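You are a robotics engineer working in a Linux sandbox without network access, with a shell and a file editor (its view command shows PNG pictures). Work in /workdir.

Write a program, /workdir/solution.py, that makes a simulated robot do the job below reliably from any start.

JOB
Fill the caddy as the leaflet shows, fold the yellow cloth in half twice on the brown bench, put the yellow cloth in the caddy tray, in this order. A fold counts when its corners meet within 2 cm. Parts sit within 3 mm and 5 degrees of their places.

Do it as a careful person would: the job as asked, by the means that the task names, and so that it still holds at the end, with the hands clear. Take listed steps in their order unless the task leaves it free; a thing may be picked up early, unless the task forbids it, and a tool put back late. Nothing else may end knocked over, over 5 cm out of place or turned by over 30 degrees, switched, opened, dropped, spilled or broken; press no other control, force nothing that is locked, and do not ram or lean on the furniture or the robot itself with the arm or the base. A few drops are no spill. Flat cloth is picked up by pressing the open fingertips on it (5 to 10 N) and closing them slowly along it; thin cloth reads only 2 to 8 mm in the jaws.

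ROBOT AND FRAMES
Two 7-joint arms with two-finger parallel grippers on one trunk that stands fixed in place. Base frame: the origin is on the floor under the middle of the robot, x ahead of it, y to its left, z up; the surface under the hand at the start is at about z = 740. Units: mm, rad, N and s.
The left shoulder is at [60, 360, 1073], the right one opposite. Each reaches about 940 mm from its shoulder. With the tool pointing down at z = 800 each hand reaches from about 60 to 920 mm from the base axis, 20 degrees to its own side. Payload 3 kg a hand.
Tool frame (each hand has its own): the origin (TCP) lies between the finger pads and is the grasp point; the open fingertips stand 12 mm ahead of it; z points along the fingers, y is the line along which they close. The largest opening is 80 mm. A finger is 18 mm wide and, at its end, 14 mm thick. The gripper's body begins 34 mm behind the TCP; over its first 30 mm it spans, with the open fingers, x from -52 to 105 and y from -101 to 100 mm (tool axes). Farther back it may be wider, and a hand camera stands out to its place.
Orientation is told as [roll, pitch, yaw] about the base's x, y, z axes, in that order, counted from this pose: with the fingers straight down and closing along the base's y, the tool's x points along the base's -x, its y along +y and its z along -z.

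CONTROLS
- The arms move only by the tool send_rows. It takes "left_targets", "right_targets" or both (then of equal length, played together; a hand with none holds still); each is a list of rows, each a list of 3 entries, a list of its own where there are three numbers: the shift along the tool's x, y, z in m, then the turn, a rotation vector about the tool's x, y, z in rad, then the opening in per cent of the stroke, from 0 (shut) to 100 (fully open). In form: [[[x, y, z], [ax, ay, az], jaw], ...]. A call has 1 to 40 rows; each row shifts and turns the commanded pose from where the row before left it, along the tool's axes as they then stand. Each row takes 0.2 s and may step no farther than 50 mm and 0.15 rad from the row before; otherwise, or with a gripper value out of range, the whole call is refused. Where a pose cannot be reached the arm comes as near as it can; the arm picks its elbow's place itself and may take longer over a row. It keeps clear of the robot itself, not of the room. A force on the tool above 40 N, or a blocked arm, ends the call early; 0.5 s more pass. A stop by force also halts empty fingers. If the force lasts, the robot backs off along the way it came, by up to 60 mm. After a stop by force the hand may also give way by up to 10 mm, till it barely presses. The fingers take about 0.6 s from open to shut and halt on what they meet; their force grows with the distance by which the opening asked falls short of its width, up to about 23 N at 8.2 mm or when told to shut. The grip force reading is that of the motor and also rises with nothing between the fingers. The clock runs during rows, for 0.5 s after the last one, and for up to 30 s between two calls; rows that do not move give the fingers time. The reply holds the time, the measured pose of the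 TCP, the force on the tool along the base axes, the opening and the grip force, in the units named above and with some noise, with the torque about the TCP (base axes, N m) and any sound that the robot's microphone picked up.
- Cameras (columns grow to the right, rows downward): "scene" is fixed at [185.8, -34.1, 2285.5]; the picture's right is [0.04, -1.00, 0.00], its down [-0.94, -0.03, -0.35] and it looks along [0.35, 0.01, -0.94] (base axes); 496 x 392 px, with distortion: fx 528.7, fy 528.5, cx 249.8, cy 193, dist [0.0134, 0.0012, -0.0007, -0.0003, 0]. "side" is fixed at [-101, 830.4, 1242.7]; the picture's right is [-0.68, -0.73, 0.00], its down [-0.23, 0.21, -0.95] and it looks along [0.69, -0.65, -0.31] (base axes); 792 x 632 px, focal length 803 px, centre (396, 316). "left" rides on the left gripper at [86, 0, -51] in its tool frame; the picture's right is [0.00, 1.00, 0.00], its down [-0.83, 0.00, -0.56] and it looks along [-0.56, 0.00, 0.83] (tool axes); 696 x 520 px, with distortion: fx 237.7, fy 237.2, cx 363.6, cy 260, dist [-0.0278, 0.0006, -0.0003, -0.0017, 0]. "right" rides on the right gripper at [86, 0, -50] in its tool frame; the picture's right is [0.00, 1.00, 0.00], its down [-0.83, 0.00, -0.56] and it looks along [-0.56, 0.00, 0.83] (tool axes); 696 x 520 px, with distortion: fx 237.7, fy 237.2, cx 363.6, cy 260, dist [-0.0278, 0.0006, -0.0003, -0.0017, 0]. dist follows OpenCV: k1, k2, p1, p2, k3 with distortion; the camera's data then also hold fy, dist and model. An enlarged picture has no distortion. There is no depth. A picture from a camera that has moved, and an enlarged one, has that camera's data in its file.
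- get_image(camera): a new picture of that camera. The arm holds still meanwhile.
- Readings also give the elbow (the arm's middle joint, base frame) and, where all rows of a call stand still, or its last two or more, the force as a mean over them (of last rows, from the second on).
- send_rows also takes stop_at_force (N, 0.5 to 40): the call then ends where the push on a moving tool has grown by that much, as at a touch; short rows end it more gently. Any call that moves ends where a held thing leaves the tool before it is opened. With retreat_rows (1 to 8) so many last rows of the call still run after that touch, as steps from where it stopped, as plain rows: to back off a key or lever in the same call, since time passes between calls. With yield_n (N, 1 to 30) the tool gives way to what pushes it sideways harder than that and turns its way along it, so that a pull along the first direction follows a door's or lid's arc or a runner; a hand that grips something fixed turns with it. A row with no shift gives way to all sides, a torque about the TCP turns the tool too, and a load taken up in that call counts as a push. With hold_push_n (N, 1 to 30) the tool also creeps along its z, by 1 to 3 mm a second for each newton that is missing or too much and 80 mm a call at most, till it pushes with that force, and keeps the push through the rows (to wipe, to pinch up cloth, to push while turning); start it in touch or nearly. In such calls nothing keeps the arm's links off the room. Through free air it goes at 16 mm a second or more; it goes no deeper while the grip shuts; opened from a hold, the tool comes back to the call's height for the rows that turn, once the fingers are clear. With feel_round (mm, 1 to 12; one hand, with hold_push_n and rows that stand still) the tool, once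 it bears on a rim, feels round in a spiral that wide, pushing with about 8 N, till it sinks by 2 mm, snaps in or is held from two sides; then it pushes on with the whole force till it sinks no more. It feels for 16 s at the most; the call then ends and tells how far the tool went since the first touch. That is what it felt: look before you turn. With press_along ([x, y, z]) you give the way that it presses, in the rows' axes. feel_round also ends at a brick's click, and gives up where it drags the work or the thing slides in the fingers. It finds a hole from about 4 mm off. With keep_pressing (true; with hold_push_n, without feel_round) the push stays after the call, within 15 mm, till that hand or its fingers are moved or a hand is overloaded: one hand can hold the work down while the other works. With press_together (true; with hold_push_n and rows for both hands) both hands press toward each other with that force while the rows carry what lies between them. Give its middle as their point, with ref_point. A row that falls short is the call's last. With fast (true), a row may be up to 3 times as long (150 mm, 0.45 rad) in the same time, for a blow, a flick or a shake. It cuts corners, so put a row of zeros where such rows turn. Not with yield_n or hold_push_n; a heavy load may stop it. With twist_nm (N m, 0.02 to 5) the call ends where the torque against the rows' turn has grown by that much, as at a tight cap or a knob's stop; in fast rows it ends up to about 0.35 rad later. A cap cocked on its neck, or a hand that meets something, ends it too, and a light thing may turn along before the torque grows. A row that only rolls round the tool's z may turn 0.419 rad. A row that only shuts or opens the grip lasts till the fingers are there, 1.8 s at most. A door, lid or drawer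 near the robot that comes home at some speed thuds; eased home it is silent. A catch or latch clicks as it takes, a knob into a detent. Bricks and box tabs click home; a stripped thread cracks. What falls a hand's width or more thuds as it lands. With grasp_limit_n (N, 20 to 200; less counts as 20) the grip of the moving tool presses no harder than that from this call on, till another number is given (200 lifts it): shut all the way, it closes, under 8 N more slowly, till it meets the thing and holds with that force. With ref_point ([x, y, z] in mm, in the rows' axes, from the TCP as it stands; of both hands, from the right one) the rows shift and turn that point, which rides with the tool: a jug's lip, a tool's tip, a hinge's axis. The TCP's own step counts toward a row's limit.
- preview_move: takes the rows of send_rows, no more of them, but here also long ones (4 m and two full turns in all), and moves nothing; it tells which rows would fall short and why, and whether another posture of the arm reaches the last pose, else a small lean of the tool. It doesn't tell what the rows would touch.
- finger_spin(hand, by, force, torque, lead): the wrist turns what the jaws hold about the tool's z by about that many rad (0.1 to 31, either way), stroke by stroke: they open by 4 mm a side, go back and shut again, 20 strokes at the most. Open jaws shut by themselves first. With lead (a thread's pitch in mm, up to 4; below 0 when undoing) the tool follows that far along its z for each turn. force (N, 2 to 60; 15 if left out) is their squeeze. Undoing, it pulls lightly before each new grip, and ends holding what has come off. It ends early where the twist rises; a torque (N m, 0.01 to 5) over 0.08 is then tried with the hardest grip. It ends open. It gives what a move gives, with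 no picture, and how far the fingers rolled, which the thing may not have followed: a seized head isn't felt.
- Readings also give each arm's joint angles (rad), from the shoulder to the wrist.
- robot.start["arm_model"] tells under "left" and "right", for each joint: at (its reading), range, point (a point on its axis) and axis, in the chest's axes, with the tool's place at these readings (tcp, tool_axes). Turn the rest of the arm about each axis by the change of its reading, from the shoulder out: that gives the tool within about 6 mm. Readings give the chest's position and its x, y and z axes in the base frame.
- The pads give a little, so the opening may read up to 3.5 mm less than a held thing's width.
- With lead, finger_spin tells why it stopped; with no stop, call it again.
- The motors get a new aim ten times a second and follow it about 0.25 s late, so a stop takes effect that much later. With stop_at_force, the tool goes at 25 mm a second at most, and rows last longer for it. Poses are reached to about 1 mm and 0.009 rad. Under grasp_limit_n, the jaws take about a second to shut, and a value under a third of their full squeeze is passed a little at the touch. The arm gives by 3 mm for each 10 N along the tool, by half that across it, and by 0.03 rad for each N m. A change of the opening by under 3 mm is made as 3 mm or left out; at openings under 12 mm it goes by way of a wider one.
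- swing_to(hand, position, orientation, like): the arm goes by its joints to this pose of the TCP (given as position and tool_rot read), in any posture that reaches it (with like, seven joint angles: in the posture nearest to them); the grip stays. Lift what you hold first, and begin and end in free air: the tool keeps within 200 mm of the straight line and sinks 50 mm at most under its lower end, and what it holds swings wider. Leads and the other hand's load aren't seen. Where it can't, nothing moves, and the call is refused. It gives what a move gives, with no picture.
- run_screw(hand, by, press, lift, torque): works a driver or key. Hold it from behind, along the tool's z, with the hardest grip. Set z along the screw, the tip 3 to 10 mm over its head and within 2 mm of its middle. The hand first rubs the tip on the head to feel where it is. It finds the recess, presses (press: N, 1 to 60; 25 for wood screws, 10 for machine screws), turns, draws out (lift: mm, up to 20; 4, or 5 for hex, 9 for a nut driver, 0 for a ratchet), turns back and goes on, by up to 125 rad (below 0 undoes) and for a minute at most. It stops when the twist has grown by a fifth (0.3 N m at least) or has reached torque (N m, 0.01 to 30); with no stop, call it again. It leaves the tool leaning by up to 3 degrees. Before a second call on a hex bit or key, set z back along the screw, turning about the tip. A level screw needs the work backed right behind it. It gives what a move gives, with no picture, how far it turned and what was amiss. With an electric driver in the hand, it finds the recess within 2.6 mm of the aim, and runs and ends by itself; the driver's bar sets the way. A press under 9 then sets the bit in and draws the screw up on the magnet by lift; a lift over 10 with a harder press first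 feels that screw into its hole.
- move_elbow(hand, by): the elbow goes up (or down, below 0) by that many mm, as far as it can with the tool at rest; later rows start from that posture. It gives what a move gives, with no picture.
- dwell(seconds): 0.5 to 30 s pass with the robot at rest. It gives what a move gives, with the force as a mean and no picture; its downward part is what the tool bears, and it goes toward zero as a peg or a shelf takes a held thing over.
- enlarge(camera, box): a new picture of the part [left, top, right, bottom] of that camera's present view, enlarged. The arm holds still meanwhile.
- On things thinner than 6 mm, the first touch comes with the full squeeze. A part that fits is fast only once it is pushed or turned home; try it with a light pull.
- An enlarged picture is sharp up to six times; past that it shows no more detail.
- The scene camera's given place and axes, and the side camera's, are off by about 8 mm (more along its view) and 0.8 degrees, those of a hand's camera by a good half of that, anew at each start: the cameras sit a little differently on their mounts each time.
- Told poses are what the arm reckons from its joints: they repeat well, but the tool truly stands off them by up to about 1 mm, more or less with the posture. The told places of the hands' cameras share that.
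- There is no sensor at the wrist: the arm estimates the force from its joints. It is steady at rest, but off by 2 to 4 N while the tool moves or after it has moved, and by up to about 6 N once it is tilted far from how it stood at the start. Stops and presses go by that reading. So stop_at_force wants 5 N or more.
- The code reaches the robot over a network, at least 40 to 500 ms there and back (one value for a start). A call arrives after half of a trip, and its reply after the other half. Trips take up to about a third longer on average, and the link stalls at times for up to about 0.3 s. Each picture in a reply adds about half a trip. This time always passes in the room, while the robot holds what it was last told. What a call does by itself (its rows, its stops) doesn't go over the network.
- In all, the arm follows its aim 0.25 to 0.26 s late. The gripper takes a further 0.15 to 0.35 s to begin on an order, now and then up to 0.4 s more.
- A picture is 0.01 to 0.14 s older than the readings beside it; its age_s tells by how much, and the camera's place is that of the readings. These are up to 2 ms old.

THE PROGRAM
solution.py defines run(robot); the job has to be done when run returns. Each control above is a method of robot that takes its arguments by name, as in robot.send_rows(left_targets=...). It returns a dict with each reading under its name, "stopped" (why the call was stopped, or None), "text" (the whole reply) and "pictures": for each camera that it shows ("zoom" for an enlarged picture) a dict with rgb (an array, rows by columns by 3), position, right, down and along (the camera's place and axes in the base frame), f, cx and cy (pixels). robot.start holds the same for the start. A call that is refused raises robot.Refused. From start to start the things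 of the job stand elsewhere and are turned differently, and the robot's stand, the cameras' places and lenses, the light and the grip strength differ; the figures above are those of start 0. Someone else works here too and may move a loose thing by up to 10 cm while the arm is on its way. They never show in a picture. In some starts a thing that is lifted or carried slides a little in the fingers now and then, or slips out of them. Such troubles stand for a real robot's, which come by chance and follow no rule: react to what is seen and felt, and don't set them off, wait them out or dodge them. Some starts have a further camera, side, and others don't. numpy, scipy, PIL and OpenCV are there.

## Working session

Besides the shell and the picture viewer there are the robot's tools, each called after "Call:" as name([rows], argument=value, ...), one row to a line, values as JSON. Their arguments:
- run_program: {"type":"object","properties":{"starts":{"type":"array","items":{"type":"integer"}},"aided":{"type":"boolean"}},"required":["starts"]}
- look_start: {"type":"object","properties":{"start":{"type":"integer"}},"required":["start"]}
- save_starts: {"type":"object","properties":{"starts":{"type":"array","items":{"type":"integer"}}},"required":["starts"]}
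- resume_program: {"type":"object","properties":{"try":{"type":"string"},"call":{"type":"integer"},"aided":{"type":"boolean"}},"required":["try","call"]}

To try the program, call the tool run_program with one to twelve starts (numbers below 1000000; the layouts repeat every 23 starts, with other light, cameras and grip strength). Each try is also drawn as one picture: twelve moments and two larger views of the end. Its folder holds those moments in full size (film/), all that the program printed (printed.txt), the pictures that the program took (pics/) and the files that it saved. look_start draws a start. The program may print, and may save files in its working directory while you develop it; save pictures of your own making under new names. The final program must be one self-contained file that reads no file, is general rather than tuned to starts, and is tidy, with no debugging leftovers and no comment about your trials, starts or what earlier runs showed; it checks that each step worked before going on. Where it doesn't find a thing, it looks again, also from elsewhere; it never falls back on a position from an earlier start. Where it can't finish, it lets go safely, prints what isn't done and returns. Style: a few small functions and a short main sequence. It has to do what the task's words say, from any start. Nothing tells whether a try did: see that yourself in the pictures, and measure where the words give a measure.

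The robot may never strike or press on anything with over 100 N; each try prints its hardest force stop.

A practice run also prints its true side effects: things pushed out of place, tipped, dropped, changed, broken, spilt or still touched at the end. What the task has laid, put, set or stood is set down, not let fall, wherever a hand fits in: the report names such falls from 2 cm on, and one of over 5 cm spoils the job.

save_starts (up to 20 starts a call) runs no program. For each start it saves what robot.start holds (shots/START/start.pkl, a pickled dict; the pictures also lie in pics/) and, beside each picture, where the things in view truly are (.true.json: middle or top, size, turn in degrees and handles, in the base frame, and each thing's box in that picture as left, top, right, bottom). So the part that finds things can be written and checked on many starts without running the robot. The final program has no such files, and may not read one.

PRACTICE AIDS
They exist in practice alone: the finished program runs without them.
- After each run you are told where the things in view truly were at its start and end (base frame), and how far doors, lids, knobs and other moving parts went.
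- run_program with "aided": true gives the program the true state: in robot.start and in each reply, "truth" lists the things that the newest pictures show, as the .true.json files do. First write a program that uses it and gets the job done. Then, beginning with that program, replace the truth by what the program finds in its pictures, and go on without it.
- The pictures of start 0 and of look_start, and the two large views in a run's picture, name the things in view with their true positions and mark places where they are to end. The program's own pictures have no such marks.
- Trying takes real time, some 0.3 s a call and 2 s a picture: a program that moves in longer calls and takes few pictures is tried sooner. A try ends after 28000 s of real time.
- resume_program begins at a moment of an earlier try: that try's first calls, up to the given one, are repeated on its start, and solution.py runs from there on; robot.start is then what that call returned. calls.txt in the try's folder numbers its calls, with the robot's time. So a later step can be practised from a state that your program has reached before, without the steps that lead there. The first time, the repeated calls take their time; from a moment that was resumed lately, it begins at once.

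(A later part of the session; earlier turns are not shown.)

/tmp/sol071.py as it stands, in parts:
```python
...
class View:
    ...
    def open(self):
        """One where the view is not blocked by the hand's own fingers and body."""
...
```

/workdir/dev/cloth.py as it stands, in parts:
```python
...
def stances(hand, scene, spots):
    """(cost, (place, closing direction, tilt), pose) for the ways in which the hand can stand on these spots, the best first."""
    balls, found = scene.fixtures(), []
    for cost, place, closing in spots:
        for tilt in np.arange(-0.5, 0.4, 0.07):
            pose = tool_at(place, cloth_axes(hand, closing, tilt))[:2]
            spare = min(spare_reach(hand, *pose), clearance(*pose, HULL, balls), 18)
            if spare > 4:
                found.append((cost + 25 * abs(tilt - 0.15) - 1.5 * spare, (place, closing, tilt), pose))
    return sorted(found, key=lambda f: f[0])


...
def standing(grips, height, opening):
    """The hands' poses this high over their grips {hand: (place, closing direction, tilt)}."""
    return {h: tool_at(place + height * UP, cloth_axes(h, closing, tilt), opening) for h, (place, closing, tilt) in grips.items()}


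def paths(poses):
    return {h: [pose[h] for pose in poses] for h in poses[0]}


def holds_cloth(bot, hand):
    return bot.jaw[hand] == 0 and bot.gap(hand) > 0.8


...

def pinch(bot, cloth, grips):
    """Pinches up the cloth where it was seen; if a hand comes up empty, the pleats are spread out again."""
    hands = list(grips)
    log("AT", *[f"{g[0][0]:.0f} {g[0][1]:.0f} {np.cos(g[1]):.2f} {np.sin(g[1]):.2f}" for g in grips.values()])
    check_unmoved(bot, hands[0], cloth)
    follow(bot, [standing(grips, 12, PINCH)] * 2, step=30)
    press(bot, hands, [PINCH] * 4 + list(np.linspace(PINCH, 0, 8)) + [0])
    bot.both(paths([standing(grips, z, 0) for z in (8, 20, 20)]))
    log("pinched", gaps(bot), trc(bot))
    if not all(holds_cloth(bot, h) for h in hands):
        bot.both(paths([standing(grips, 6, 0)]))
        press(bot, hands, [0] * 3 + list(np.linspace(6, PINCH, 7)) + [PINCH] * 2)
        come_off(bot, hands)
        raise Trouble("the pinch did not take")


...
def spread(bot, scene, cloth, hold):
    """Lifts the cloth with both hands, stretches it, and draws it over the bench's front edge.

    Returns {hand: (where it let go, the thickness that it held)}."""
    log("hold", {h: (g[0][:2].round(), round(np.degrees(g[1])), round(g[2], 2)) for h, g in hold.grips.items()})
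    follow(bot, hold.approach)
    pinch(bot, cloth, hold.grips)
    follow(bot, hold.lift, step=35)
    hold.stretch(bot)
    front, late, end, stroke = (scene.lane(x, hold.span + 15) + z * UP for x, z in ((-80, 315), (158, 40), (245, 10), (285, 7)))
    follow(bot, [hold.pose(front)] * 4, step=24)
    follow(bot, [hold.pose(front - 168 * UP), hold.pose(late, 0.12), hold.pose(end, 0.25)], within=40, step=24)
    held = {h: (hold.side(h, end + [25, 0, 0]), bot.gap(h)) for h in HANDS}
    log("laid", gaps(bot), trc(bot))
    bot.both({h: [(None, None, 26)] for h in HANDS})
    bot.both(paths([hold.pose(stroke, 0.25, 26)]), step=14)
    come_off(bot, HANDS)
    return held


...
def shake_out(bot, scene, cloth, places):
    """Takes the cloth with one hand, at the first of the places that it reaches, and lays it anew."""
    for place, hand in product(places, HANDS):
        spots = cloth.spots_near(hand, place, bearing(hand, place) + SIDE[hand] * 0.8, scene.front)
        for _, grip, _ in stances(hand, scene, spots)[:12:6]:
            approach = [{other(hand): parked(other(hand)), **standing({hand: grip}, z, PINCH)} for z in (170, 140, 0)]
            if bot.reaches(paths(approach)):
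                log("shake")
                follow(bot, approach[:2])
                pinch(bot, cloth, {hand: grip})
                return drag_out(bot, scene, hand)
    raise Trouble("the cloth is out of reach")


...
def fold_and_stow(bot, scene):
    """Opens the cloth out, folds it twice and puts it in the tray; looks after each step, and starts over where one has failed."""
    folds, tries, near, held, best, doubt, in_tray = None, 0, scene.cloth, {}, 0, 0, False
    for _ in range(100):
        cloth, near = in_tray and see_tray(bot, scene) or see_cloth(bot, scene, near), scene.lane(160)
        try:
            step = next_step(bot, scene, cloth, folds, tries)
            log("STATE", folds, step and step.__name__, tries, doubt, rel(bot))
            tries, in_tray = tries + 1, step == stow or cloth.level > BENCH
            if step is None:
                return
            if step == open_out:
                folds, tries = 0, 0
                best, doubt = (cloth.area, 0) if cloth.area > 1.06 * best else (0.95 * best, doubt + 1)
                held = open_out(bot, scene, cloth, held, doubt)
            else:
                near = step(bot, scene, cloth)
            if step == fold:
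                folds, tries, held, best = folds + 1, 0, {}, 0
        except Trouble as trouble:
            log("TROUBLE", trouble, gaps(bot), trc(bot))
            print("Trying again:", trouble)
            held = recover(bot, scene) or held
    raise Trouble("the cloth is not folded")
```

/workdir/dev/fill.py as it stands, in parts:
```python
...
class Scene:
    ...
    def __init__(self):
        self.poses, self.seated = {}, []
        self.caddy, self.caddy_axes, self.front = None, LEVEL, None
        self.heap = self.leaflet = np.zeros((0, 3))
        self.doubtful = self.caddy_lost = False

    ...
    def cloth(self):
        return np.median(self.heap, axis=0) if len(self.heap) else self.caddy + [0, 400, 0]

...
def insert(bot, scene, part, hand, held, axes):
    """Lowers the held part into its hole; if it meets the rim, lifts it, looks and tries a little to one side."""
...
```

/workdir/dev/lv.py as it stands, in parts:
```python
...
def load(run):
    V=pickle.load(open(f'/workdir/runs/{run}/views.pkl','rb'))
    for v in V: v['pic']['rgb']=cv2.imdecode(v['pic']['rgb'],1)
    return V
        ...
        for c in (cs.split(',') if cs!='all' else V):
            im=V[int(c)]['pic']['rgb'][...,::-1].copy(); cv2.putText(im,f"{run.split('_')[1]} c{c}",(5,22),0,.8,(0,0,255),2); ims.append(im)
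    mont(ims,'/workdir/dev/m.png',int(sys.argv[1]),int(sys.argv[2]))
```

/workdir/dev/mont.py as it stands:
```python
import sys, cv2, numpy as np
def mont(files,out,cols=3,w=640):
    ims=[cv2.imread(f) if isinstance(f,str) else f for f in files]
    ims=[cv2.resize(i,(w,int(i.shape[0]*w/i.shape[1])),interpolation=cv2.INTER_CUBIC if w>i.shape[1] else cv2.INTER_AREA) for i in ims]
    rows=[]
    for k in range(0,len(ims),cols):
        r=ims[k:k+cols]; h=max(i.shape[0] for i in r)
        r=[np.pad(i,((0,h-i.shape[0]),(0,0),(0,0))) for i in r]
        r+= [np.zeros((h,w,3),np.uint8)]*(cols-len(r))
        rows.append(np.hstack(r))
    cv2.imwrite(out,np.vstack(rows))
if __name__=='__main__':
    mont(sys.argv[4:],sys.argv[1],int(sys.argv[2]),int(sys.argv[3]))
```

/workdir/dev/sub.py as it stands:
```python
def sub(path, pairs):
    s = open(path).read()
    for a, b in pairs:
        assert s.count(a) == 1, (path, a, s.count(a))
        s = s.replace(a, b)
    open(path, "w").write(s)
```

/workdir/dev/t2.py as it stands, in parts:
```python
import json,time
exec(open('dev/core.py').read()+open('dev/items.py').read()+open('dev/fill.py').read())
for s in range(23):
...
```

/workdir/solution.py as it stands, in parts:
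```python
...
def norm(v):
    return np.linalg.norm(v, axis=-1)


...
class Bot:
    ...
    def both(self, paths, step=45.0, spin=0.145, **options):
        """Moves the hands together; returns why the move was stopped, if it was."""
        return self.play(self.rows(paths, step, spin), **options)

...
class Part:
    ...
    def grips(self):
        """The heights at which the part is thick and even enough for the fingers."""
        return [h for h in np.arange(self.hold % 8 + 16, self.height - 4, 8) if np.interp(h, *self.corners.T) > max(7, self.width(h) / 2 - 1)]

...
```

View /workdir/dev/m.png

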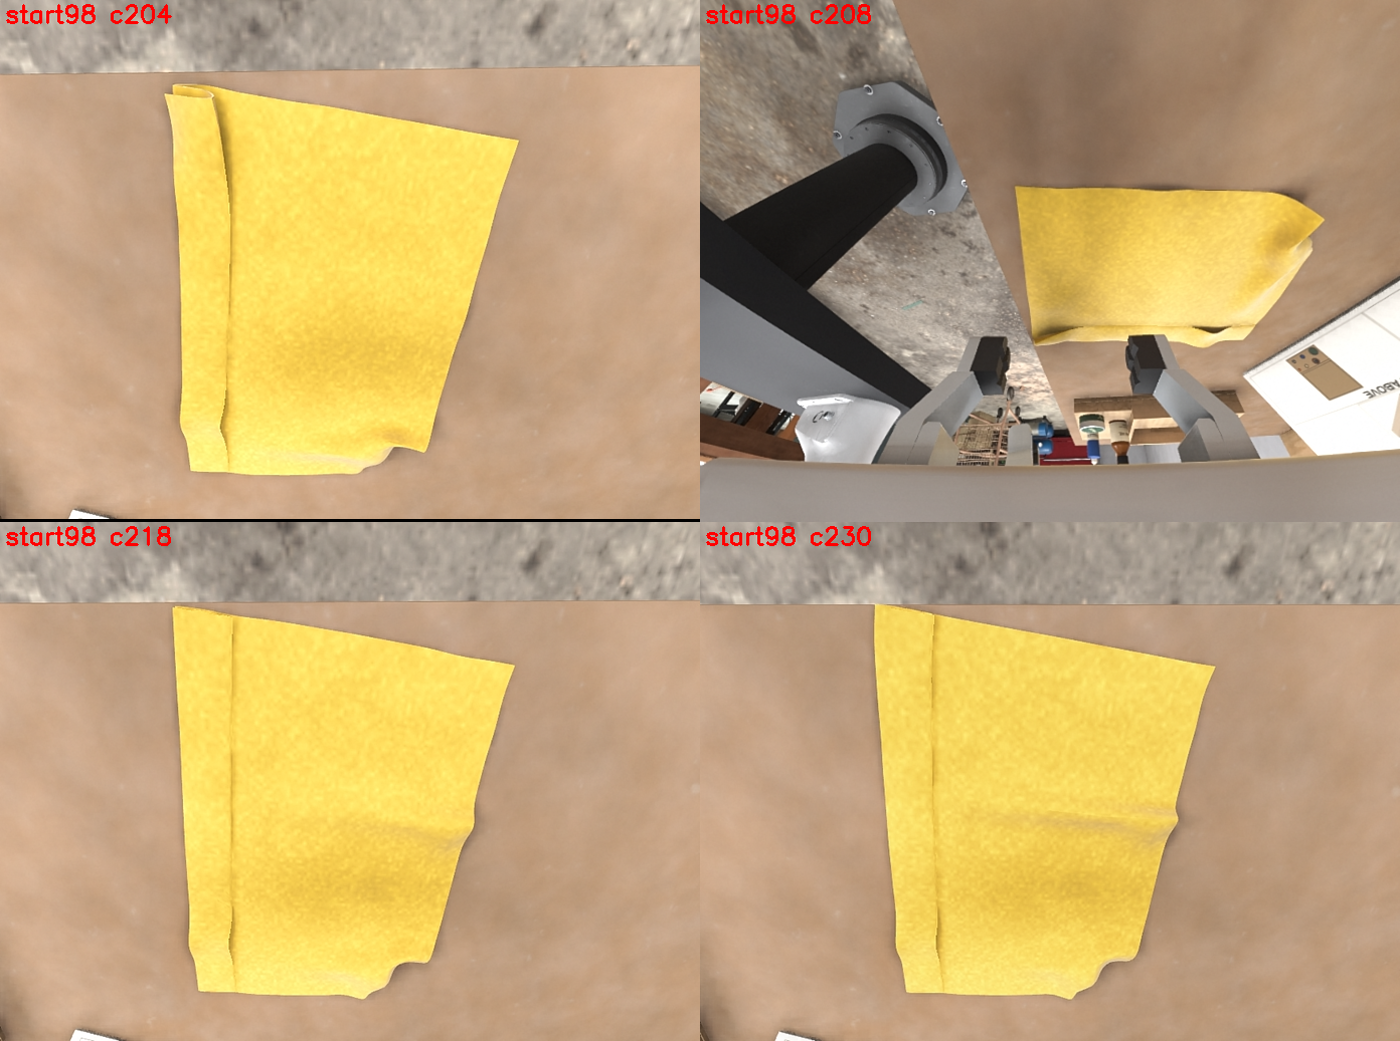

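```bash
cd /workdir; cat > /tmp/ap.py <<'EOF'
import sys; sys.path.insert(0,'dev')
from sub import sub
sub('dev/fill.py',[
('''        self.poses, self.seated = {}, []
''','''        self.poses, self.seated, self.empty_pinches = {}, [], []
'''),
])
sub('dev/cloth.py',[
('''    for cost, place, closing in spots:
        for tilt''','''    for cost, place, closing in spots:
        cost += 45 * sum(norm(place - spot) < 35 and abs(np.sin(closing - way)) < 0.5 for spot, way, _ in scene.empty_pinches)
        for tilt'''),
('def pinch(bot, cloth, grips):\n    """Pinches up the cloth where it was seen; if a hand comes up empty, the pleats are spread out again."""',
 'def pinch(bot, scene, cloth, grips):\n    """Pinches up the cloth where it was seen; if a hand comes up empty, its grip is noted and the pleats are spread out again."""'),
('''    if not all(holds_cloth(bot, h) for h in hands):
        bot.both(paths([standing(grips, 6, 0)]))''','''    empty = [grips[h] for h in hands if not holds_cloth(bot, h)]
    scene.empty_pinches = scene.empty_pinches + empty if empty else []
    if empty:
        bot.both(paths([standing(grips, 6, 0)]))'''),
('pinch(bot, cloth, hold.grips)','pinch(bot, scene, cloth, hold.grips)'),
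('pinch(bot, cloth, {hand: grip})','pinch(bot, scene, cloth, {hand: grip})'),
('for _ in range(100):','for _ in range(70):'),
])
EOF
python /tmp/ap.py; cat dev/mk.py; python dev/mk.py; python dev/chk.py; wc -l solution.py; grep -n "log(\|DEV_\|truth\|open(" solution.py | head; cat dev/full.py dev/dbg.py
```

```text
"""builds the final solution.py: dev sources without the log lines"""
import re, ast
src = "".join(open(f"/workdir/dev/{n}.py").read() for n in ("core", "items", "fill", "cloth", "main"))
out = [l for l in src.split("\n") if not re.match(r"\s*(log\(|DEV_)", l)]
text = "\n".join(out)
ast.parse(text)
open("/workdir/solution.py", "w").write(text)
print(len(out), "lines; longest", max(map(len, out)))
1876 lines; longest 159
undefined set()
unused set()
1875 solution.py
165:    def open(self):
187:        f = np.log((self.soft + 12) / (bench + 12))
1330:    def lies_open(self, drooping):
1357:    light = np.log(sample(view.soft, view.pixels(points)) + 30)
1822:    if folds == 0 and cloth.lies_open(drooping=tries > 0) or folds == 1 and cloth.oblong(HALF, WHOLE):


_open_out, _fill = open_out, fill_caddy
T0 = []


def open_out(*a):
    if time.time() - T0[0] > 2400:
        raise Exception("out of time")
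    return _open_out(*a)


def fill_caddy(*a):
    T0.append(time.time())
    _fill(*a)
    log("FILLED", round(time.time() - T0[0]))


def print(*a):
    pass


# ---- dev only
import pickle, traceback, time, re
LOG = []
VIEWS = []
BOT = [None]
np.set_printoptions(suppress=True, linewidth=200, precision=2)


def log(*a):
    LOG.append(f"[{BOT[0].state['time_s']:.0f} c{BOT[0].calls}] " + " ".join(str(x) for x in a).replace("array", "").replace("np.float64", "").replace("np.float32", ""))
    open("log.txt", "w").write("\n".join(LOG) + "\n")


def truth(bot, key):
    for t in bot.state.get("truth") or []:
        if t["name"].endswith(key):
            return t


def tr(bot, part):
    t = truth(bot, part.name.split()[-1])
    return t and f"TRUE {t['centre']} tilt {t['tilt']} z {t['foot_top_z']}"


def trc(bot):
    t = truth(bot, "cloth")
    return t and f"TRUE {[[int(x) for x in c] for c in t['own_corners']]} open {t['lies_open']} top {t['top_z']}"


def gaps(bot):
    return [round(bot.gap(h), 1) for h in HANDS]


def rel(bot):
    if not truth(bot, "cloth"):
        return None
    c = vec(*truth(bot, "cloth")["own_corners"])
    d = norm(c[:, None, :2] - c[:, :2])
    return f"HALF {np.sort(d, 1)[:, 1].max():.0f} MISS {d.max():.0f} {c.astype(int).tolist()}"


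_call, _look, _init = Bot.call, Bot.look, Bot.__init__


def call_(self, name, **args):
    r = _call(self, name, **args)
    self.calls += 1
    if r.get("stopped") and "as much as was asked" not in r["stopped"]:
        log("STOPPED", r["stopped"][:200])
    return r


def look_(self, *a, **k):
    v = _look(self, *a, **k)
    pic = dict(v.picture)
    pic["rgb"] = cv2.imencode(".png", pic["rgb"])[1]
    VIEWS.append(dict(pic=pic, hand=v.hand, tool=v.tool, mount=self.mount.get(v.hand), mounts=dict(self.mount), truth=self.state.get("truth"), call=self.calls, t=self.state["time_s"]))
    return v


def init_(self, robot):
    self.calls = 0
    BOT[0] = self
    _init(self, robot)


Bot.force = lambda self, hand: vec(*self.state[hand + '_ft_force'])
Bot.call, Bot.look, Bot.__init__ = call_, look_, init_
_run = run


def run(robot):
    t0 = time.time()
    try:
        _run(robot)
    except Exception:
        log(traceback.format_exc())
        print(traceback.format_exc()[-60:])
    log("real", round(time.time() - t0))
    pickle.dump(VIEWS, open("views.pkl", "wb"))
```

Call:
run_program(starts=[115,116,117,118,119,120,121,122,123,124,125,126])

```text
start 115: the program ran to its end; ended at 600 s after 338 calls; force stops 0; side effects: none; picture: runs/072_start115/film.png
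truly, at the start (base frame, mm): door oil bottle middle [622.0, 206.0, 790.0], turned 21.0 degrees; round wax brush middle [636.0, 292.0, 800.0], turned -100.0 degrees; touch-up pen middle [712.0, 299.0, 796.0], turned -69.0 degrees; small wax tin middle [884.0, 330.0, 761.0], turned 20.0 degrees; filler stick middle [683.0, 347.0, 779.0], turned 173.0 degrees; lock graphite puffer middle [798.0, 406.0, 788.0], turned -1.0 degrees; yellow cloth middle [791.0, 4.0, 765.0], its own corners [[752.0, -11.0, 741.0], [830.0, -107.0, 746.0], [752.0, -44.0, 779.0], [753.0, 143.0, 741.0]], 20% lying open; brown bench top [871.0, 0.0, 740.0], turned -90.0 degrees; caddy tray top [790.0, -320.0, 748.0], turned -90.0 degrees; plywood caddy middle [730.0, -320.0, 762.0], turned -90.0 degrees
truly, at the end (base frame, mm): door oil bottle middle [654.0, -280.0, 798.0], turned -16.0 degrees; round wax brush middle [655.0, -360.0, 808.0], turned -108.0 degrees; touch-up pen middle [655.0, -424.0, 804.0], turned -23.0 degrees; small wax tin middle [596.0, -236.0, 769.0], turned -26.0 degrees; filler stick middle [592.0, -325.0, 787.0], turned 114.0 degrees; lock graphite puffer middle [591.0, -406.0, 796.0], turned -42.0 degrees; yellow cloth middle [776.0, -324.0, 753.0], its own corners [[710.0, -404.0, 753.0], [709.0, -399.0, 754.0], [712.0, -406.0, 749.0], [716.0, -405.0, 751.0]], 26% lying open; brown bench top [871.0, 0.0, 740.0], turned -90.0 degrees; caddy tray top [790.0, -320.0, 748.0], turned -90.0 degrees; plywood caddy middle [730.0, -320.0, 762.0], turned -90.0 degrees

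start 116: the program ran to its end; ended at 683 s after 351 calls; force stops 0; side effects: none; picture: runs/072_start116/film.png
truly, at the start (base frame, mm): door oil bottle middle [587.0, 335.0, 790.0], turned 36.0 degrees; round wax brush middle [849.0, 415.0, 800.0], turned -83.0 degrees; touch-up pen middle [739.0, 313.0, 796.0], turned -101.0 degrees; small wax tin middle [785.0, 642.0, 761.0], turned 128.0 degrees; filler stick middle [945.0, 463.0, 779.0], turned -108.0 degrees; lock graphite puffer middle [665.0, 331.0, 788.0], turned -121.0 degrees; yellow cloth middle [746.0, 227.0, 760.0], its own corners [[691.0, 232.0, 741.0], [744.0, 120.0, 741.0], [753.0, 212.0, 796.0], [802.0, 356.0, 741.0]], 25% lying open; brown bench top [871.0, 150.0, 740.0], turned -90.0 degrees; caddy tray top [790.0, -170.0, 748.0], turned -90.0 degrees; plywood caddy middle [730.0, -170.0, 762.0], turned -90.0 degrees
truly, at the end (base frame, mm): door oil bottle middle [654.0, -130.0, 798.0], turned -1.0 degrees; round wax brush middle [655.0, -210.0, 808.0], turned -141.0 degrees; touch-up pen middle [655.0, -273.0, 804.0], turned -89.0 degrees; small wax tin middle [595.0, -85.0, 769.0], turned 66.0 degrees; filler stick middle [592.0, -175.0, 787.0], turned -110.0 degrees; lock graphite puffer middle [591.0, -255.0, 796.0], turned -149.0 degrees; yellow cloth middle [778.0, -178.0, 752.0], its own corners [[707.0, -250.0, 755.0], [707.0, -256.0, 754.0], [710.0, -255.0, 751.0], [710.0, -258.0, 749.0]], 27% lying open; brown bench top [871.0, 150.0, 740.0], turned -90.0 degrees; caddy tray top [790.0, -170.0, 748.0], turned -90.0 degrees

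start 117: the program ran to its end; ended at 766 s after 449 calls; force stops 0; side effects: none; picture: runs/072_start117/film.png
truly, at the start (base frame, mm): door oil bottle middle [534.0, 279.0, 790.0], turned 48.0 degrees; round wax brush middle [727.0, 312.0, 800.0], turned -78.0 degrees; touch-up pen middle [812.0, 197.0, 796.0], turned -81.0 degrees; small wax tin middle [662.0, 412.0, 761.0], turned -42.0 degrees; filler stick middle [637.0, 186.0, 779.0], turned 105.0 degrees; lock graphite puffer middle [586.0, 180.0, 788.0], turned -64.0 degrees; yellow cloth middle [802.0, -29.0, 761.0], its own corners [[760.0, -23.0, 741.0], [789.0, -143.0, 741.0], [790.0, -53.0, 796.0], [819.0, 107.0, 741.0]], 22% lying open; brown bench top [871.0, -50.0, 740.0], turned -90.0 degrees; caddy tray top [790.0, -370.0, 748.0], turned -90.0 degrees; plywood caddy middle [730.0, -370.0, 762.0], turned -90.0 degrees
truly, at the end (base frame, mm): door oil bottle middle [654.0, -331.0, 798.0], turned -8.0 degrees; round wax brush middle [655.0, -410.0, 808.0], turned -83.0 degrees; touch-up pen middle [656.0, -474.0, 804.0], turned -52.0 degrees; small wax tin middle [595.0, -285.0, 769.0], turned -98.0 degrees; filler stick middle [592.0, -376.0, 787.0], turned -154.0 degrees; lock graphite puffer middle [593.0, -454.0, 796.0], turned -139.0 degrees; yellow cloth middle [779.0, -375.0, 752.0], its own corners [[707.0, -448.0, 751.0], [704.0, -446.0, 753.0], [706.0, -446.0, 749.0], [717.0, -453.0, 751.0]], 26% lying open; brown bench top [871.0, -50.0, 740.0], turned -90.0 degrees; caddy tray top [790.0, -370.0, 748.0], turned -90.0 degrees; plywood caddy middle [730.0, -370.0, 762.0], turned -90.0 degrees
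Trying again: the left hand did not get there: stopped in row 10 (left hand): the held thing left the tool; the commanded pose is now the measured one
Trying again: the left hand did not get there: stopped in row 32 (left hand): the held thing left the tool; the commanded pose is now the measured one
Trying again: the right hand did not get there: stopped in row 20 (right hand): the held thing left the tool; the commanded pose is now the measured one

start 118: the program ran to its end; ended at 858 s after 383 calls; force stops 0; side effects: none; picture: runs/072_start118/film.png
truly, at the start (base frame, mm): door oil bottle middle [695.0, 53.0, 790.0], turned -146.0 degrees; round wax brush middle [807.0, 117.0, 800.0], turned -95.0 degrees; touch-up pen middle [716.0, 190.0, 796.0], turned -69.0 degrees; small wax tin middle [614.0, 143.0, 761.0], turned -130.0 degrees; filler stick middle [587.0, 46.0, 779.0], turned 30.0 degrees; lock graphite puffer middle [621.0, 292.0, 788.0], turned -128.0 degrees; yellow cloth middle [761.0, -119.0, 761.0], its own corners [[713.0, -96.0, 741.0], [705.0, -219.0, 743.0], [727.0, -140.0, 796.0], [818.0, 14.0, 741.0]], 23% lying open; brown bench top [871.0, -150.0, 740.0], turned -90.0 degrees; caddy tray top [790.0, -470.0, 748.0], turned -90.0 degrees; plywood caddy middle [730.0, -470.0, 762.0], turned -90.0 degrees
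truly, at the end (base frame, mm): door oil bottle middle [653.0, -430.0, 798.0], turned 180.0 degrees; round wax brush middle [655.0, -510.0, 808.0], turned -152.0 degrees; touch-up pen middle [654.0, -573.0, 804.0], turned -49.0 degrees; small wax tin middle [596.0, -386.0, 769.0], turned 166.0 degrees; filler stick middle [592.0, -475.0, 787.0], turned -11.0 degrees; lock graphite puffer middle [592.0, -555.0, 796.0], turned -101.0 degrees; yellow cloth middle [779.0, -478.0, 753.0], its own corners [[708.0, -554.0, 750.0], [711.0, -553.0, 752.0], [708.0, -554.0, 754.0], [709.0, -555.0, 749.0]], 26% lying open; brown bench top [871.0, -150.0, 740.0], turned -90.0 degrees; caddy tray top [790.0, -470.0, 748.0], turned -90.0 degrees; plywood caddy middle [730.0, -470.0, 762.0], turned -90.0 degrees
Trying again: the right hand did not get there: stopped in row 5 (right hand): the held thing left the tool; the commanded pose is now the measured one
Trying again: the right hand did not get there: None

start 119: the program ran to its end; ended at 689 s after 362 calls; force stops 0; side effects: none; picture: runs/072_start119/film.png
truly, at the start (base frame, mm): door oil bottle middle [818.0, 129.0, 790.0], turned -75.0 degrees; round wax brush middle [642.0, 116.0, 800.0], turned -86.0 degrees; touch-up pen middle [749.0, 143.0, 796.0], turned -54.0 degrees; small wax tin middle [611.0, 218.0, 761.0], turned 141.0 degrees; filler stick middle [743.0, 325.0, 779.0], turned -95.0 degrees; lock graphite puffer middle [569.0, 46.0, 788.0], turned -174.0 degrees; yellow cloth middle [791.0, -99.0, 764.0], its own corners [[745.0, -98.0, 741.0], [783.0, -204.0, 741.0], [739.0, -134.0, 790.0], [820.0, 52.0, 758.0]], 21% lying open; brown bench top [871.0, -150.0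, 740.0], turned -90.0 degrees; caddy tray top [790.0, -470.0, 748.0], turned -90.0 degrees; plywood caddy middle [730.0, -470.0, 762.0], turned -90.0 degrees
truly, at the end (base frame, mm): door oil bottle middle [654.0, -431.0, 798.0], turned -88.0 degrees; round wax brush middle [655.0, -511.0, 808.0], turned -180.0 degrees; touch-up pen middle [655.0, -572.0, 804.0], turned -20.0 degrees; small wax tin middle [596.0, -386.0, 769.0], turned 85.0 degrees; filler stick middle [592.0, -475.0, 787.0], turned -174.0 degrees; lock graphite puffer middle [592.0, -555.0, 796.0], turned -173.0 degrees; yellow cloth middle [786.0, -479.0, 752.0], its own corners [[714.0, -558.0, 751.0], [720.0, -558.0, 752.0], [718.0, -554.0, 754.0], [715.0, -558.0, 749.0]], 27% lying open; brown bench top [871.0, -150.0, 740.0], turned -90.0 degrees; caddy tray top [790.0, -470.0, 748.0], turned -90.0 degrees; plywood caddy middle [730.0, -470.0, 762.0], turned -90.0 degrees
Trying again: the right hand did not get there: stopped in row 6 (right hand): the held thing left the tool; the commanded pose is now the measured one

start 120: the program ran to its end; ended at 1019 s after 455 calls; force stops 0; side effects: none; picture: runs/072_start120/film.png
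truly, at the start (base frame, mm): door oil bottle middle [827.0, 321.0, 790.0], turned 24.0 degrees; round wax brush middle [752.0, 149.0, 800.0], turned -89.0 degrees; touch-up pen middle [706.0, 103.0, 796.0], turned -119.0 degrees; small wax tin middle [887.0, 171.0, 761.0], turned 95.0 degrees; filler stick middle [674.0, -3.0, 779.0], turned 170.0 degrees; lock graphite puffer middle [660.0, 357.0, 788.0], turned -116.0 degrees; yellow cloth middle [824.0, -109.0, 764.0], its own corners [[766.0, -104.0, 743.0], [788.0, -231.0, 741.0], [801.0, -137.0, 808.0], [848.0, 11.0, 741.0]], 21% lying open; brown bench top [871.0, -150.0, 740.0], turned -90.0 degrees; caddy tray top [790.0, -470.0, 748.0], turned -90.0 degrees; plywood caddy middle [730.0, -470.0, 762.0], turned -90.0 degrees
truly, at the end (base frame, mm): door oil bottle middle [654.0, -430.0, 798.0], turned -43.0 degrees; round wax brush middle [655.0, -511.0, 808.0], turned 139.0 degrees; touch-up pen middle [655.0, -573.0, 804.0], turned -74.0 degrees; small wax tin middle [595.0, -385.0, 769.0], turned 22.0 degrees; filler stick middle [592.0, -475.0, 787.0], turned 137.0 degrees; lock graphite puffer middle [592.0, -556.0, 796.0], turned -147.0 degrees; yellow cloth middle [768.0, -475.0, 756.0], its own corners [[711.0, -557.0, 752.0], [712.0, -557.0, 750.0], [713.0, -555.0, 749.0], [708.0, -551.0, 755.0]], 25% lying open; brown bench top [871.0, -150.0, 740.0], turned -90.0 degrees; caddy tray top [790.0, -470.0, 748.0], turned -90.0 degrees; plywood caddy middle [730.0, -470.0, 762.0], turned -90.0 degrees
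Trying again: the wax tin has been moved
Trying again: the pinch did not take

start 121: the program ran to its end; ended at 778 s after 398 calls; force stops 1, the hardest at 42 N; side effects: none; picture: runs/072_start121/film.png
truly, at the start (base frame, mm): door oil bottle middle [808.0, 163.0, 790.0], turned -175.0 degrees; round wax brush middle [721.0, 268.0, 800.0], turned -99.0 degrees; touch-up pen middle [743.0, 44.0, 796.0], turned -94.0 degrees; small wax tin middle [600.0, 220.0, 761.0], turned 156.0 degrees; filler stick middle [685.0, 214.0, 779.0], turned -136.0 degrees; lock graphite puffer middle [667.0, 14.0, 788.0], turned -152.0 degrees; yellow cloth middle [734.0, -77.0, 762.0], its own corners [[687.0, -63.0, 741.0], [690.0, -175.0, 757.0], [680.0, -64.0, 783.0], [820.0, 46.0, 741.0]], 21% lying open; brown bench top [871.0, -150.0, 740.0], turned -90.0 degrees; caddy tray top [790.0, -470.0, 748.0], turned -90.0 degrees; plywood caddy middle [730.0, -470.0, 762.0], turned -90.0 degrees
truly, at the end (base frame, mm): door oil bottle middle [654.0, -431.0, 798.0], turned 128.0 degrees; round wax brush middle [655.0, -510.0, 808.0], turned 119.0 degrees; touch-up pen middle [654.0, -574.0, 804.0], turned -74.0 degrees; small wax tin middle [596.0, -386.0, 769.0], turned 117.0 degrees; filler stick middle [592.0, -475.0, 787.0], turned 180.0 degrees; lock graphite puffer middle [591.0, -556.0, 796.0], turned -154.0 degrees; yellow cloth middle [773.0, -478.0, 756.0], its own corners [[713.0, -558.0, 752.0], [713.0, -554.0, 755.0], [713.0, -555.0, 749.0], [713.0, -556.0, 750.0]], 23% lying open; brown bench top [871.0, -150.0, 740.0], turned -90.0 degrees; caddy tray top [790.0, -470.0, 748.0], turned -90.0 degrees; plywood caddy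 middle [730.0, -470.0, 762.0], turned -90.0 degrees
Trying again: a hand did not get there: stopped in row 24 (right hand): the force on the tool passed its limit at 42 N (the readings are from after the stop); the commanded pose is now the measured one

start 122: the program ran to its end; ended at 2430 s after 1022 calls; force stops 0; side effects: none; picture: runs/072_start122/film.png
truly, at the start (base frame, mm): door oil bottle middle [708.0, 239.0, 790.0], turned -61.0 degrees; round wax brush middle [823.0, 245.0, 800.0], turned -53.0 degrees; touch-up pen middle [794.0, 165.0, 796.0], turned -64.0 degrees; small wax tin middle [932.0, 228.0, 761.0], turned 172.0 degrees; filler stick middle [565.0, 262.0, 779.0], turned -127.0 degrees; lock graphite puffer middle [663.0, 86.0, 788.0], turned 143.0 degrees; yellow cloth middle [796.0, -79.0, 766.0], its own corners [[746.0, -61.0, 747.0], [756.0, -187.0, 741.0], [731.0, -101.0, 759.0], [780.0, 44.0, 741.0]], 20% lying open; brown bench top [871.0, -150.0, 740.0], turned -90.0 degrees; caddy tray top [790.0, -470.0, 748.0], turned -90.0 degrees; plywood caddy middle [730.0, -470.0, 762.0], turned -90.0 degrees
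truly, at the end (base frame, mm): door oil bottle middle [654.0, -430.0, 798.0], turned -114.0 degrees; round wax brush middle [655.0, -511.0, 808.0], turned 158.0 degrees; touch-up pen middle [654.0, -574.0, 804.0], turned -163.0 degrees; small wax tin middle [595.0, -385.0, 769.0], turned -157.0 degrees; filler stick middle [592.0, -476.0, 787.0], turned -180.0 degrees; lock graphite puffer middle [591.0, -556.0, 796.0], turned 135.0 degrees; yellow cloth middle [675.0, -8.0, 742.0], its own corners [[537.0, -174.0, 741.0], [524.0, 143.0, 741.0], [759.0, 157.0, 742.0], [734.0, -156.0, 743.0]], 85% lying open; brown bench top [871.0, -150.0, 740.0], turned -90.0 degrees; caddy tray top [790.0, -470.0, 748.0], turned -90.0 degrees; plywood caddy middle [730.0, -470.0, 762.0], turned -90.0 degrees
Trying again: the right hand did not get there: stopped in row 27 (right hand): the held thing left the tool; the commanded pose is now the measured one
Trying again: the cloth has been moved
Trying again: the cloth has been moved
Trying again: the cloth has been moved
Trying again: the cloth has been moved
Trying again: the cloth has been moved
Trying again: the cloth has been moved
Trying again: the cloth has been moved
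Trying again: the cloth has been moved
Trying again: the cloth has been moved
Trying again: the cloth has been moved
Trying again: the cloth has been moved
Trying again: the cloth has been moved
Trying again: the cloth has been moved
Trying again: a layer was left out
Trying again: a layer was left out
Trying again: a layer was left out
Trying again: a layer was left out
Trying again: the pinch did not take
Trying again: a hand did not get there: None
Trying again: the pinch did not take
Trying again: the pinch did not take
Trying again: the cloth has been moved
Trying again: the cloth has been moved
Trying again: the cloth has been moved
Trying again: the cloth has been moved
Trying again: the cloth has been moved
Trying again: the cloth has been moved
Trying again: the cloth has been moved
Trying again: the cloth has been moved
Trying again: the cloth has been moved
Trying again: the cloth has been moved
Trying again: the cloth has been moved
Trying again: the cloth has been moved
Trying again: the cloth has been moved
Trying again: the cloth has been moved
Trying again: the cloth has been moved
Trying again: the cloth has been moved
Trying again: the cloth has been moved
Trying again: the cloth has been moved
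Trying again: the cloth has been moved
Trying again: the cloth has been moved
Trying again: a layer was left out
Trying again: a layer was left out
Trying again: a layer was left out
Trying again: a layer was left out
Trying again: a layer was left out
Trying again: the cloth has been moved
Trying again: the cloth has been moved
Trying again: the cloth has been moved
Giving up: the cloth is not folded. Not done: the cloth is not folded and in the tray

start 123: the program ran to its end; ended at 1717 s after 825 calls; force stops 0; side effects: none; picture: runs/072_start123/film.png
truly, at the start (base frame, mm): door oil bottle middle [761.0, 97.0, 790.0], turned 38.0 degrees; round wax brush middle [826.0, 154.0, 800.0], turned -94.0 degrees; touch-up pen middle [662.0, 24.0, 796.0], turned -123.0 degrees; small wax tin middle [633.0, 180.0, 761.0], turned 110.0 degrees; filler stick middle [564.0, 327.0, 779.0], turned -40.0 degrees; lock graphite puffer middle [876.0, 300.0, 788.0], turned -27.0 degrees; yellow cloth middle [721.0, -112.0, 763.0], its own corners [[676.0, -98.0, 741.0], [703.0, -229.0, 741.0], [706.0, -130.0, 802.0], [733.0, 37.0, 747.0]], 25% lying open; brown bench top [871.0, -150.0, 740.0], turned -90.0 degrees; caddy tray top [790.0, -470.0, 748.0], turned -90.0 degrees; plywood caddy middle [730.0, -470.0, 762.0], turned -90.0 degrees
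truly, at the end (base frame, mm): door oil bottle middle [652.0, -430.0, 798.0], turned 27.0 degrees; round wax brush middle [656.0, -511.0, 808.0], turned -162.0 degrees; touch-up pen middle [655.0, -574.0, 804.0], turned 155.0 degrees; small wax tin middle [594.0, -384.0, 769.0], turned 44.0 degrees; filler stick middle [592.0, -475.0, 787.0], turned -97.0 degrees; lock graphite puffer middle [591.0, -556.0, 796.0], turned -56.0 degrees; yellow cloth middle [765.0, -474.0, 759.0], its own corners [[710.0, -552.0, 750.0], [710.0, -550.0, 751.0], [706.0, -548.0, 752.0], [707.0, -548.0, 749.0]], 21% lying open; brown bench top [871.0, -150.0, 740.0], turned -90.0 degrees; caddy tray top [790.0, -470.0, 748.0], turned -90.0 degrees; plywood caddy middle [730.0, -470.0, 762.0], turned -90.0 degrees
Trying again: the cloth has been moved
Trying again: the cloth has been moved
Trying again: the pinch did not take
Trying again: the pinch did not take

start 124: the program ran to its end; ended at 745 s after 403 calls; force stops 0; side effects: none; picture: runs/072_start124/film.png
truly, at the start (base frame, mm): door oil bottle middle [800.0, 435.0, 790.0], turned 40.0 degrees; round wax brush middle [848.0, 355.0, 800.0], turned -79.0 degrees; touch-up pen middle [748.0, 219.0, 796.0], turned -56.0 degrees; small wax tin middle [639.0, 415.0, 761.0], turned -4.0 degrees; filler stick middle [636.0, 116.0, 779.0], turned 147.0 degrees; lock graphite puffer middle [625.0, 224.0, 788.0], turned -115.0 degrees; yellow cloth middle [830.0, 56.0, 766.0], its own corners [[778.0, 51.0, 743.0], [857.0, -56.0, 741.0], [784.0, -4.0, 782.0], [820.0, 205.0, 762.0]], 21% lying open; brown bench top [871.0, -50.0, 740.0], turned -90.0 degrees; caddy tray top [790.0, -370.0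, 748.0], turned -90.0 degrees; plywood caddy middle [730.0, -370.0, 762.0], turned -90.0 degrees
truly, at the end (base frame, mm): door oil bottle middle [654.0, -330.0, 798.0], turned 17.0 degrees; round wax brush middle [655.0, -410.0, 808.0], turned 162.0 degrees; touch-up pen middle [656.0, -473.0, 804.0], turned -27.0 degrees; small wax tin middle [595.0, -285.0, 769.0], turned -60.0 degrees; filler stick middle [592.0, -375.0, 787.0], turned 96.0 degrees; lock graphite puffer middle [591.0, -455.0, 796.0], turned -131.0 degrees; yellow cloth middle [779.0, -376.0, 752.0], its own corners [[715.0, -457.0, 750.0], [709.0, -453.0, 750.0], [708.0, -449.0, 753.0], [711.0, -453.0, 749.0]], 27% lying open; brown bench top [871.0, -50.0, 740.0], turned -90.0 degrees; caddy tray top [790.0, -370.0, 748.0], turned -90.0 degrees; plywood caddy middle [730.0, -370.0, 762.0], turned -90.0 degrees
Trying again: the cloth has been moved

start 125: the program ran to its end; ended at 700 s after 363 calls; force stops 3, the hardest at 40 N; side effects: none; picture: runs/072_start125/film.png
truly, at the start (base frame, mm): door oil bottle middle [860.0, 296.0, 790.0], turned -79.0 degrees; round wax brush middle [828.0, 482.0, 800.0], turned -83.0 degrees; touch-up pen middle [699.0, 321.0, 796.0], turned -125.0 degrees; small wax tin middle [603.0, 159.0, 761.0], turned 138.0 degrees; filler stick middle [566.0, 338.0, 779.0], turned 38.0 degrees; lock graphite puffer middle [587.0, 279.0, 788.0], turned -166.0 degrees; yellow cloth middle [806.0, 116.0, 770.0], its own corners [[770.0, 97.0, 741.0], [803.0, 0.0, 741.0], [756.0, 78.0, 783.0], [797.0, 247.0, 741.0]], 19% lying open; brown bench top [871.0, 50.0, 740.0], turned -90.0 degrees; caddy tray top [790.0,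 -270.0, 748.0], turned -90.0 degrees; plywood caddy middle [730.0, -270.0, 762.0], turned -90.0 degrees
truly, at the end (base frame, mm): door oil bottle middle [652.0, -231.0, 798.0], turned -140.0 degrees; round wax brush middle [655.0, -310.0, 808.0], turned -99.0 degrees; touch-up pen middle [655.0, -374.0, 804.0], turned -107.0 degrees; small wax tin middle [595.0, -186.0, 769.0], turned 135.0 degrees; filler stick middle [592.0, -276.0, 787.0], turned 81.0 degrees; lock graphite puffer middle [591.0, -356.0, 796.0], turned 165.0 degrees; yellow cloth middle [774.0, -277.0, 756.0], its own corners [[715.0, -360.0, 757.0], [711.0, -355.0, 757.0], [714.0, -357.0, 749.0], [714.0, -360.0, 752.0]], 24% lying open; brown bench top [871.0, 50.0, 740.0], turned -90.0 degrees; caddy tray top [790.0, -270.0, 748.0], turned -90.0 degrees
Trying again: the cloth slipped out
Trying again: the pinch did not take

start 126: the program ran to its end; ended at 745 s after 401 calls; force stops 0; side effects: none; picture: runs/072_start126/film.png
truly, at the start (base frame, mm): door oil bottle middle [671.0, 570.0, 790.0], turned -112.0 degrees; round wax brush middle [740.0, 459.0, 800.0], turned -117.0 degrees; touch-up pen middle [815.0, 274.0, 796.0], turned -76.0 degrees; small wax tin middle [756.0, 542.0, 761.0], turned 43.0 degrees; filler stick middle [604.0, 452.0, 779.0], turned 12.0 degrees; lock graphite puffer middle [752.0, 323.0, 788.0], turned 53.0 degrees; yellow cloth middle [826.0, 71.0, 761.0], its own corners [[770.0, 47.0, 744.0], [864.0, -26.0, 762.0], [808.0, 36.0, 800.0], [810.0, 220.0, 741.0]], 22% lying open; brown bench top [871.0, 50.0, 740.0], turned -90.0 degrees; caddy tray top [790.0, -270.0, 748.0], turned -90.0 degrees; plywood caddy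 middle [730.0, -270.0, 762.0], turned -90.0 degrees
truly, at the end (base frame, mm): door oil bottle middle [654.0, -231.0, 798.0], turned -156.0 degrees; round wax brush middle [655.0, -311.0, 808.0], turned -134.0 degrees; touch-up pen middle [656.0, -373.0, 804.0], turned -64.0 degrees; small wax tin middle [596.0, -185.0, 769.0], turned -7.0 degrees; filler stick middle [593.0, -276.0, 787.0], turned 2.0 degrees; lock graphite puffer middle [591.0, -355.0, 796.0], turned 13.0 degrees; yellow cloth middle [777.0, -274.0, 752.0], its own corners [[707.0, -348.0, 753.0], [709.0, -353.0, 749.0], [708.0, -351.0, 750.0], [707.0, -349.0, 751.0]], 27% lying open; brown bench top [871.0, 50.0, 740.0], turned -90.0 degrees; caddy tray top [790.0, -270.0, 748.0], turned -90.0 degrees
```

```bash
cd /workdir; cp solution.py dev/solution_072.py; ls runs/072_start122 runs/072_start122/pics | head -30; ls runs/072_start122/pics | wc -l; grep -c . runs/072_start122/calls.txt; sed -n '200,330p' runs/072_start122/calls.txt | awk '{printf "%s:%s:%s  ", $1,$2,$4}'
```

```text
runs/072_start122:
calls.txt
film
film.png
pics
printed.txt
solution.py

runs/072_start122/pics:
000_left.json
000_left.png
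000_right.json
000_right.png
000_scene.json
000_scene.png
000_side.json
000_side.png
002_left.json
002_left.png
003_right.json
003_right.png
006_left.json
006_left.png
007_right.json
007_right.png
010_left.json
010_left.png
011_right.json
011_right.png
013_left.json
582
1022
200:357.8:send_rows  201:359.3:send_rows  202:359.6:get_image  203:360.2:preview_move  204:364.2:send_rows  205:364.5:get_image  206:366.4:send_rows  207:366.9:enlarge  208:370.6:send_rows  209:371.0:enlarge  210:372.2:send_rows  211:374.1:send_rows  212:374.5:preview_move  213:383.3:send_rows  214:383.6:enlarge  215:384.3:get_image  216:385.9:send_rows  217:386.9:send_rows  218:388.0:send_rows  219:391.3:send_rows  220:392.8:send_rows  221:394.3:send_rows  222:394.8:get_image  223:399.2:send_rows  224:403.9:swing_to  225:408.0:send_rows  226:408.3:get_image  227:408.8:enlarge  228:409.5:preview_move  229:409.8:preview_move  230:410.1:preview_move  231:410.4:preview_move  232:416.7:send_rows  233:417.0:get_image  234:419.0:send_rows  235:423.2:send_rows  236:429.9:send_rows  237:431.9:send_rows  238:437.6:send_rows  239:446.2:send_rows  240:449.0:send_rows  241:454.4:send_rows  242:456.7:send_rows  243:458.1:send_rows  244:460.4:send_rows  245:465.1:send_rows  246:469.1:send_rows  247:469.4:get_image  248:469.9:enlarge  249:470.5:preview_move  250:475.8:send_rows  251:476.1:get_image  252:478.1:send_rows  253:483.4:send_rows  254:484.8:send_rows  255:489.2:send_rows  256:491.4:send_rows  257:494.3:send_rows  258:499.7:send_rows  259:501.2:send_rows  260:502.8:send_rows  261:505.1:send_rows  262:509.7:send_rows  263:513.8:send_rows  264:514.1:get_image  265:514.7:enlarge  266:518.6:send_rows  267:518.9:get_image  268:523.9:send_rows  269:527.8:send_rows  270:528.1:get_image  271:528.6:enlarge  272:532.7:send_rows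  273:533.0:get_image  274:538.2:send_rows  275:542.1:send_rows  276:542.4:get_image  277:542.9:enlarge  278:547.0:send_rows  279:547.3:get_image  280:552.5:send_rows  281:556.4:send_rows  282:556.6:get_image  283:557.2:enlarge  284:561.0:send_rows  285:561.3:get_image  286:566.4:send_rows  287:570.2:send_rows  288:570.6:get_image  289:571.1:enlarge  290:575.1:send_rows  291:575.5:get_image  292:580.4:send_rows  293:584.2:send_rows  294:584.5:get_image  295:585.0:enlarge  296:589.8:send_rows  297:590.0:get_image  298:596.0:send_rows  299:600.9:swing_to  300:604.7:send_rows  301:605.0:get_image  302:605.6:enlarge  303:606.3:preview_move  304:611.3:send_rows  305:611.6:get_image  306:613.6:send_rows  307:619.0:send_rows  308:620.4:send_rows  309:624.0:send_rows  310:625.7:send_rows  311:628.5:send_rows  312:633.9:send_rows  313:635.4:send_rows  314:636.8:send_rows  315:639.2:send_rows  316:644.6:send_rows  317:648.7:send_rows  318:649.0:get_image  319:649.5:enlarge  320:654.1:send_rows  321:654.4:get_image  322:659.4:send_rows  323:663.3:send_rows  324:663.7:get_image  325:664.2:enlarge  326:668.3:send_rows  327:668.6:get_image  328:673.8:send_rows  329:677.7:send_rows  330:678.0:get_image  
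```

View /workdir/runs/072_start122/film.png

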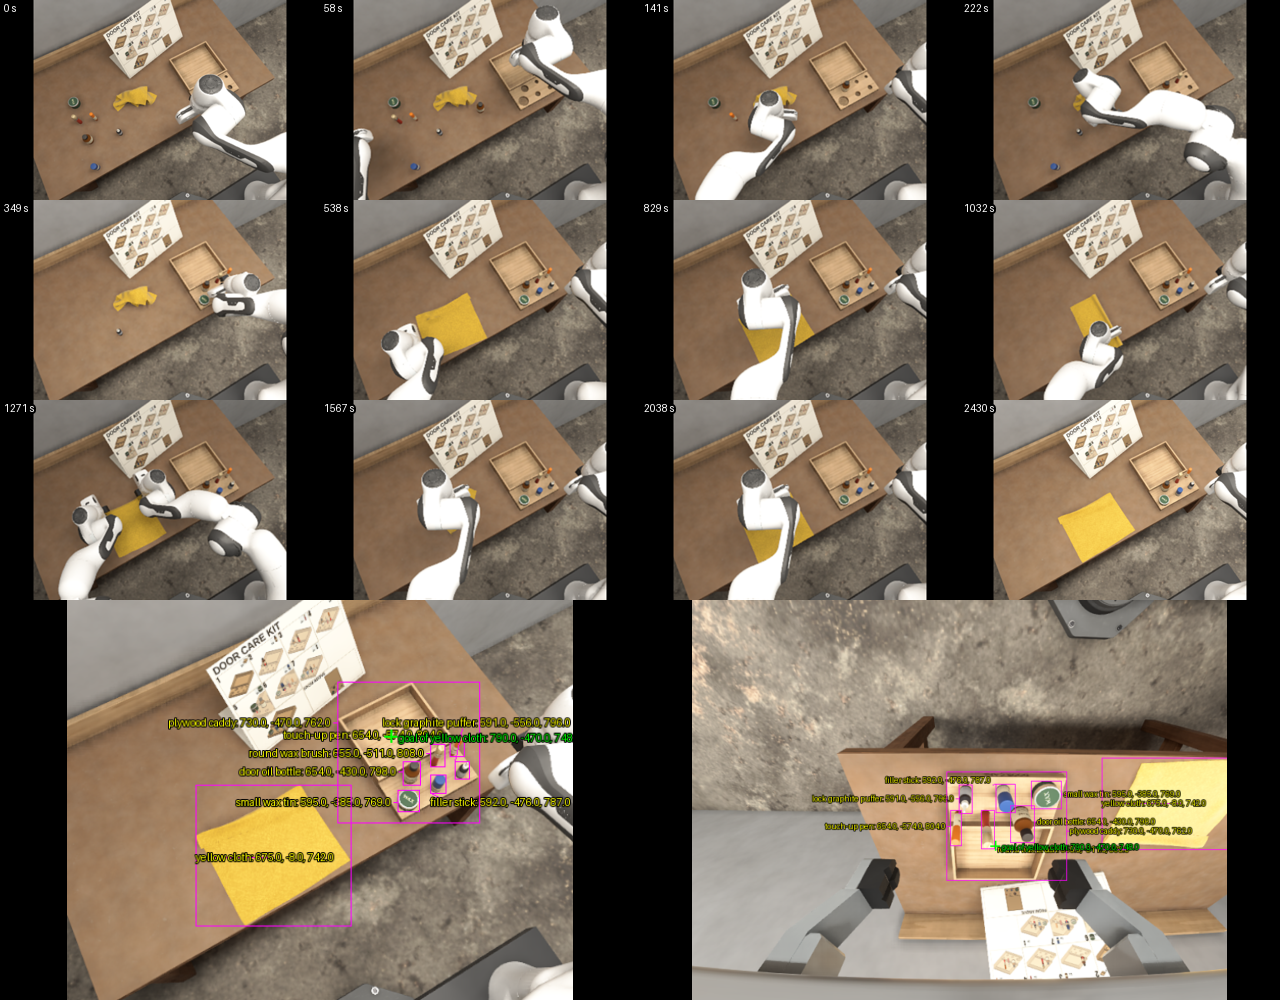

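```bash
cd /workdir; ls runs/072_start122/pics | grep png | sed -n '95,125p' | tr '\n' ' '; cat > dev/pv.py <<'EOF'
"""montage of a clean run's pictures: pv.py cols width run:calls"""
import sys,glob,cv2,json,numpy as np
sys.path.insert(0,'/workdir/dev')
from mont import mont
def pic(run,c):
    f=glob.glob(f'/workdir/runs/{run}/pics/{int(c):03d}_*.png')[0]
    p=json.load(open(f[:-3]+'json')); p['rgb']=cv2.imread(f)[...,::-1].copy(); return p
if __name__=='__main__':
    ims=[]
    for a in sys.argv[3:]:
        run,cs=a.split(':')
        for c in cs.split(','):
            im=pic(run,c)['rgb'][...,::-1].copy(); cv2.putText(im,f"{run.split('_')[1]} c{c}",(5,22),0,.8,(0,0,255),2); ims.append(im)
    mont(ims,'/workdir/dev/m.png',int(sys.argv[1]),int(sys.argv[2]))
EOF
python dev/pv.py 3 520 072_start122:264,265,267,319,321,233; cat runs/072_start122/pics/267_left.json
```

```text
249_zoom.png 250_right.png 258_right.png 263_left.png 264_zoom.png 270_left.png 286_left.png 287_zoom.png 290_left.png 305_left.png 306_zoom.png 308_left.png 311_left.png 312_zoom.png 314_left.png 318_left.png 319_zoom.png 321_left.png 324_left.png 325_zoom.png 327_left.png 331_left.png 332_zoom.png 334_left.png 337_left.png 338_zoom.png 340_left.png 345_left.png 346_zoom.png 349_left.png 363_left.png Traceback (most recent call last):
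  File "/workdir/dev/pv.py", line 13, in <module>
    im=pic(run,c)['rgb'][...,::-1].copy(); cv2.putText(im,f"{run.split('_')[1]} c{c}",(5,22),0,.8,(0,0,255),2); ims.append(im)
       ~~~^^^^^^^
  File "/workdir/dev/pv.py", line 6, in pic
    f=glob.glob(f'/workdir/runs/{run}/pics/{int(c):03d}_*.png')[0]
      ~~~~~~~~~~~~~~~~~~~~~~~~~~~~~~~~~~~~~~~~~~~~~~~~~~~~~~~~~^^^
IndexError: list index out of range
cat: runs/072_start122/pics/267_left.json: No such file or directory
```

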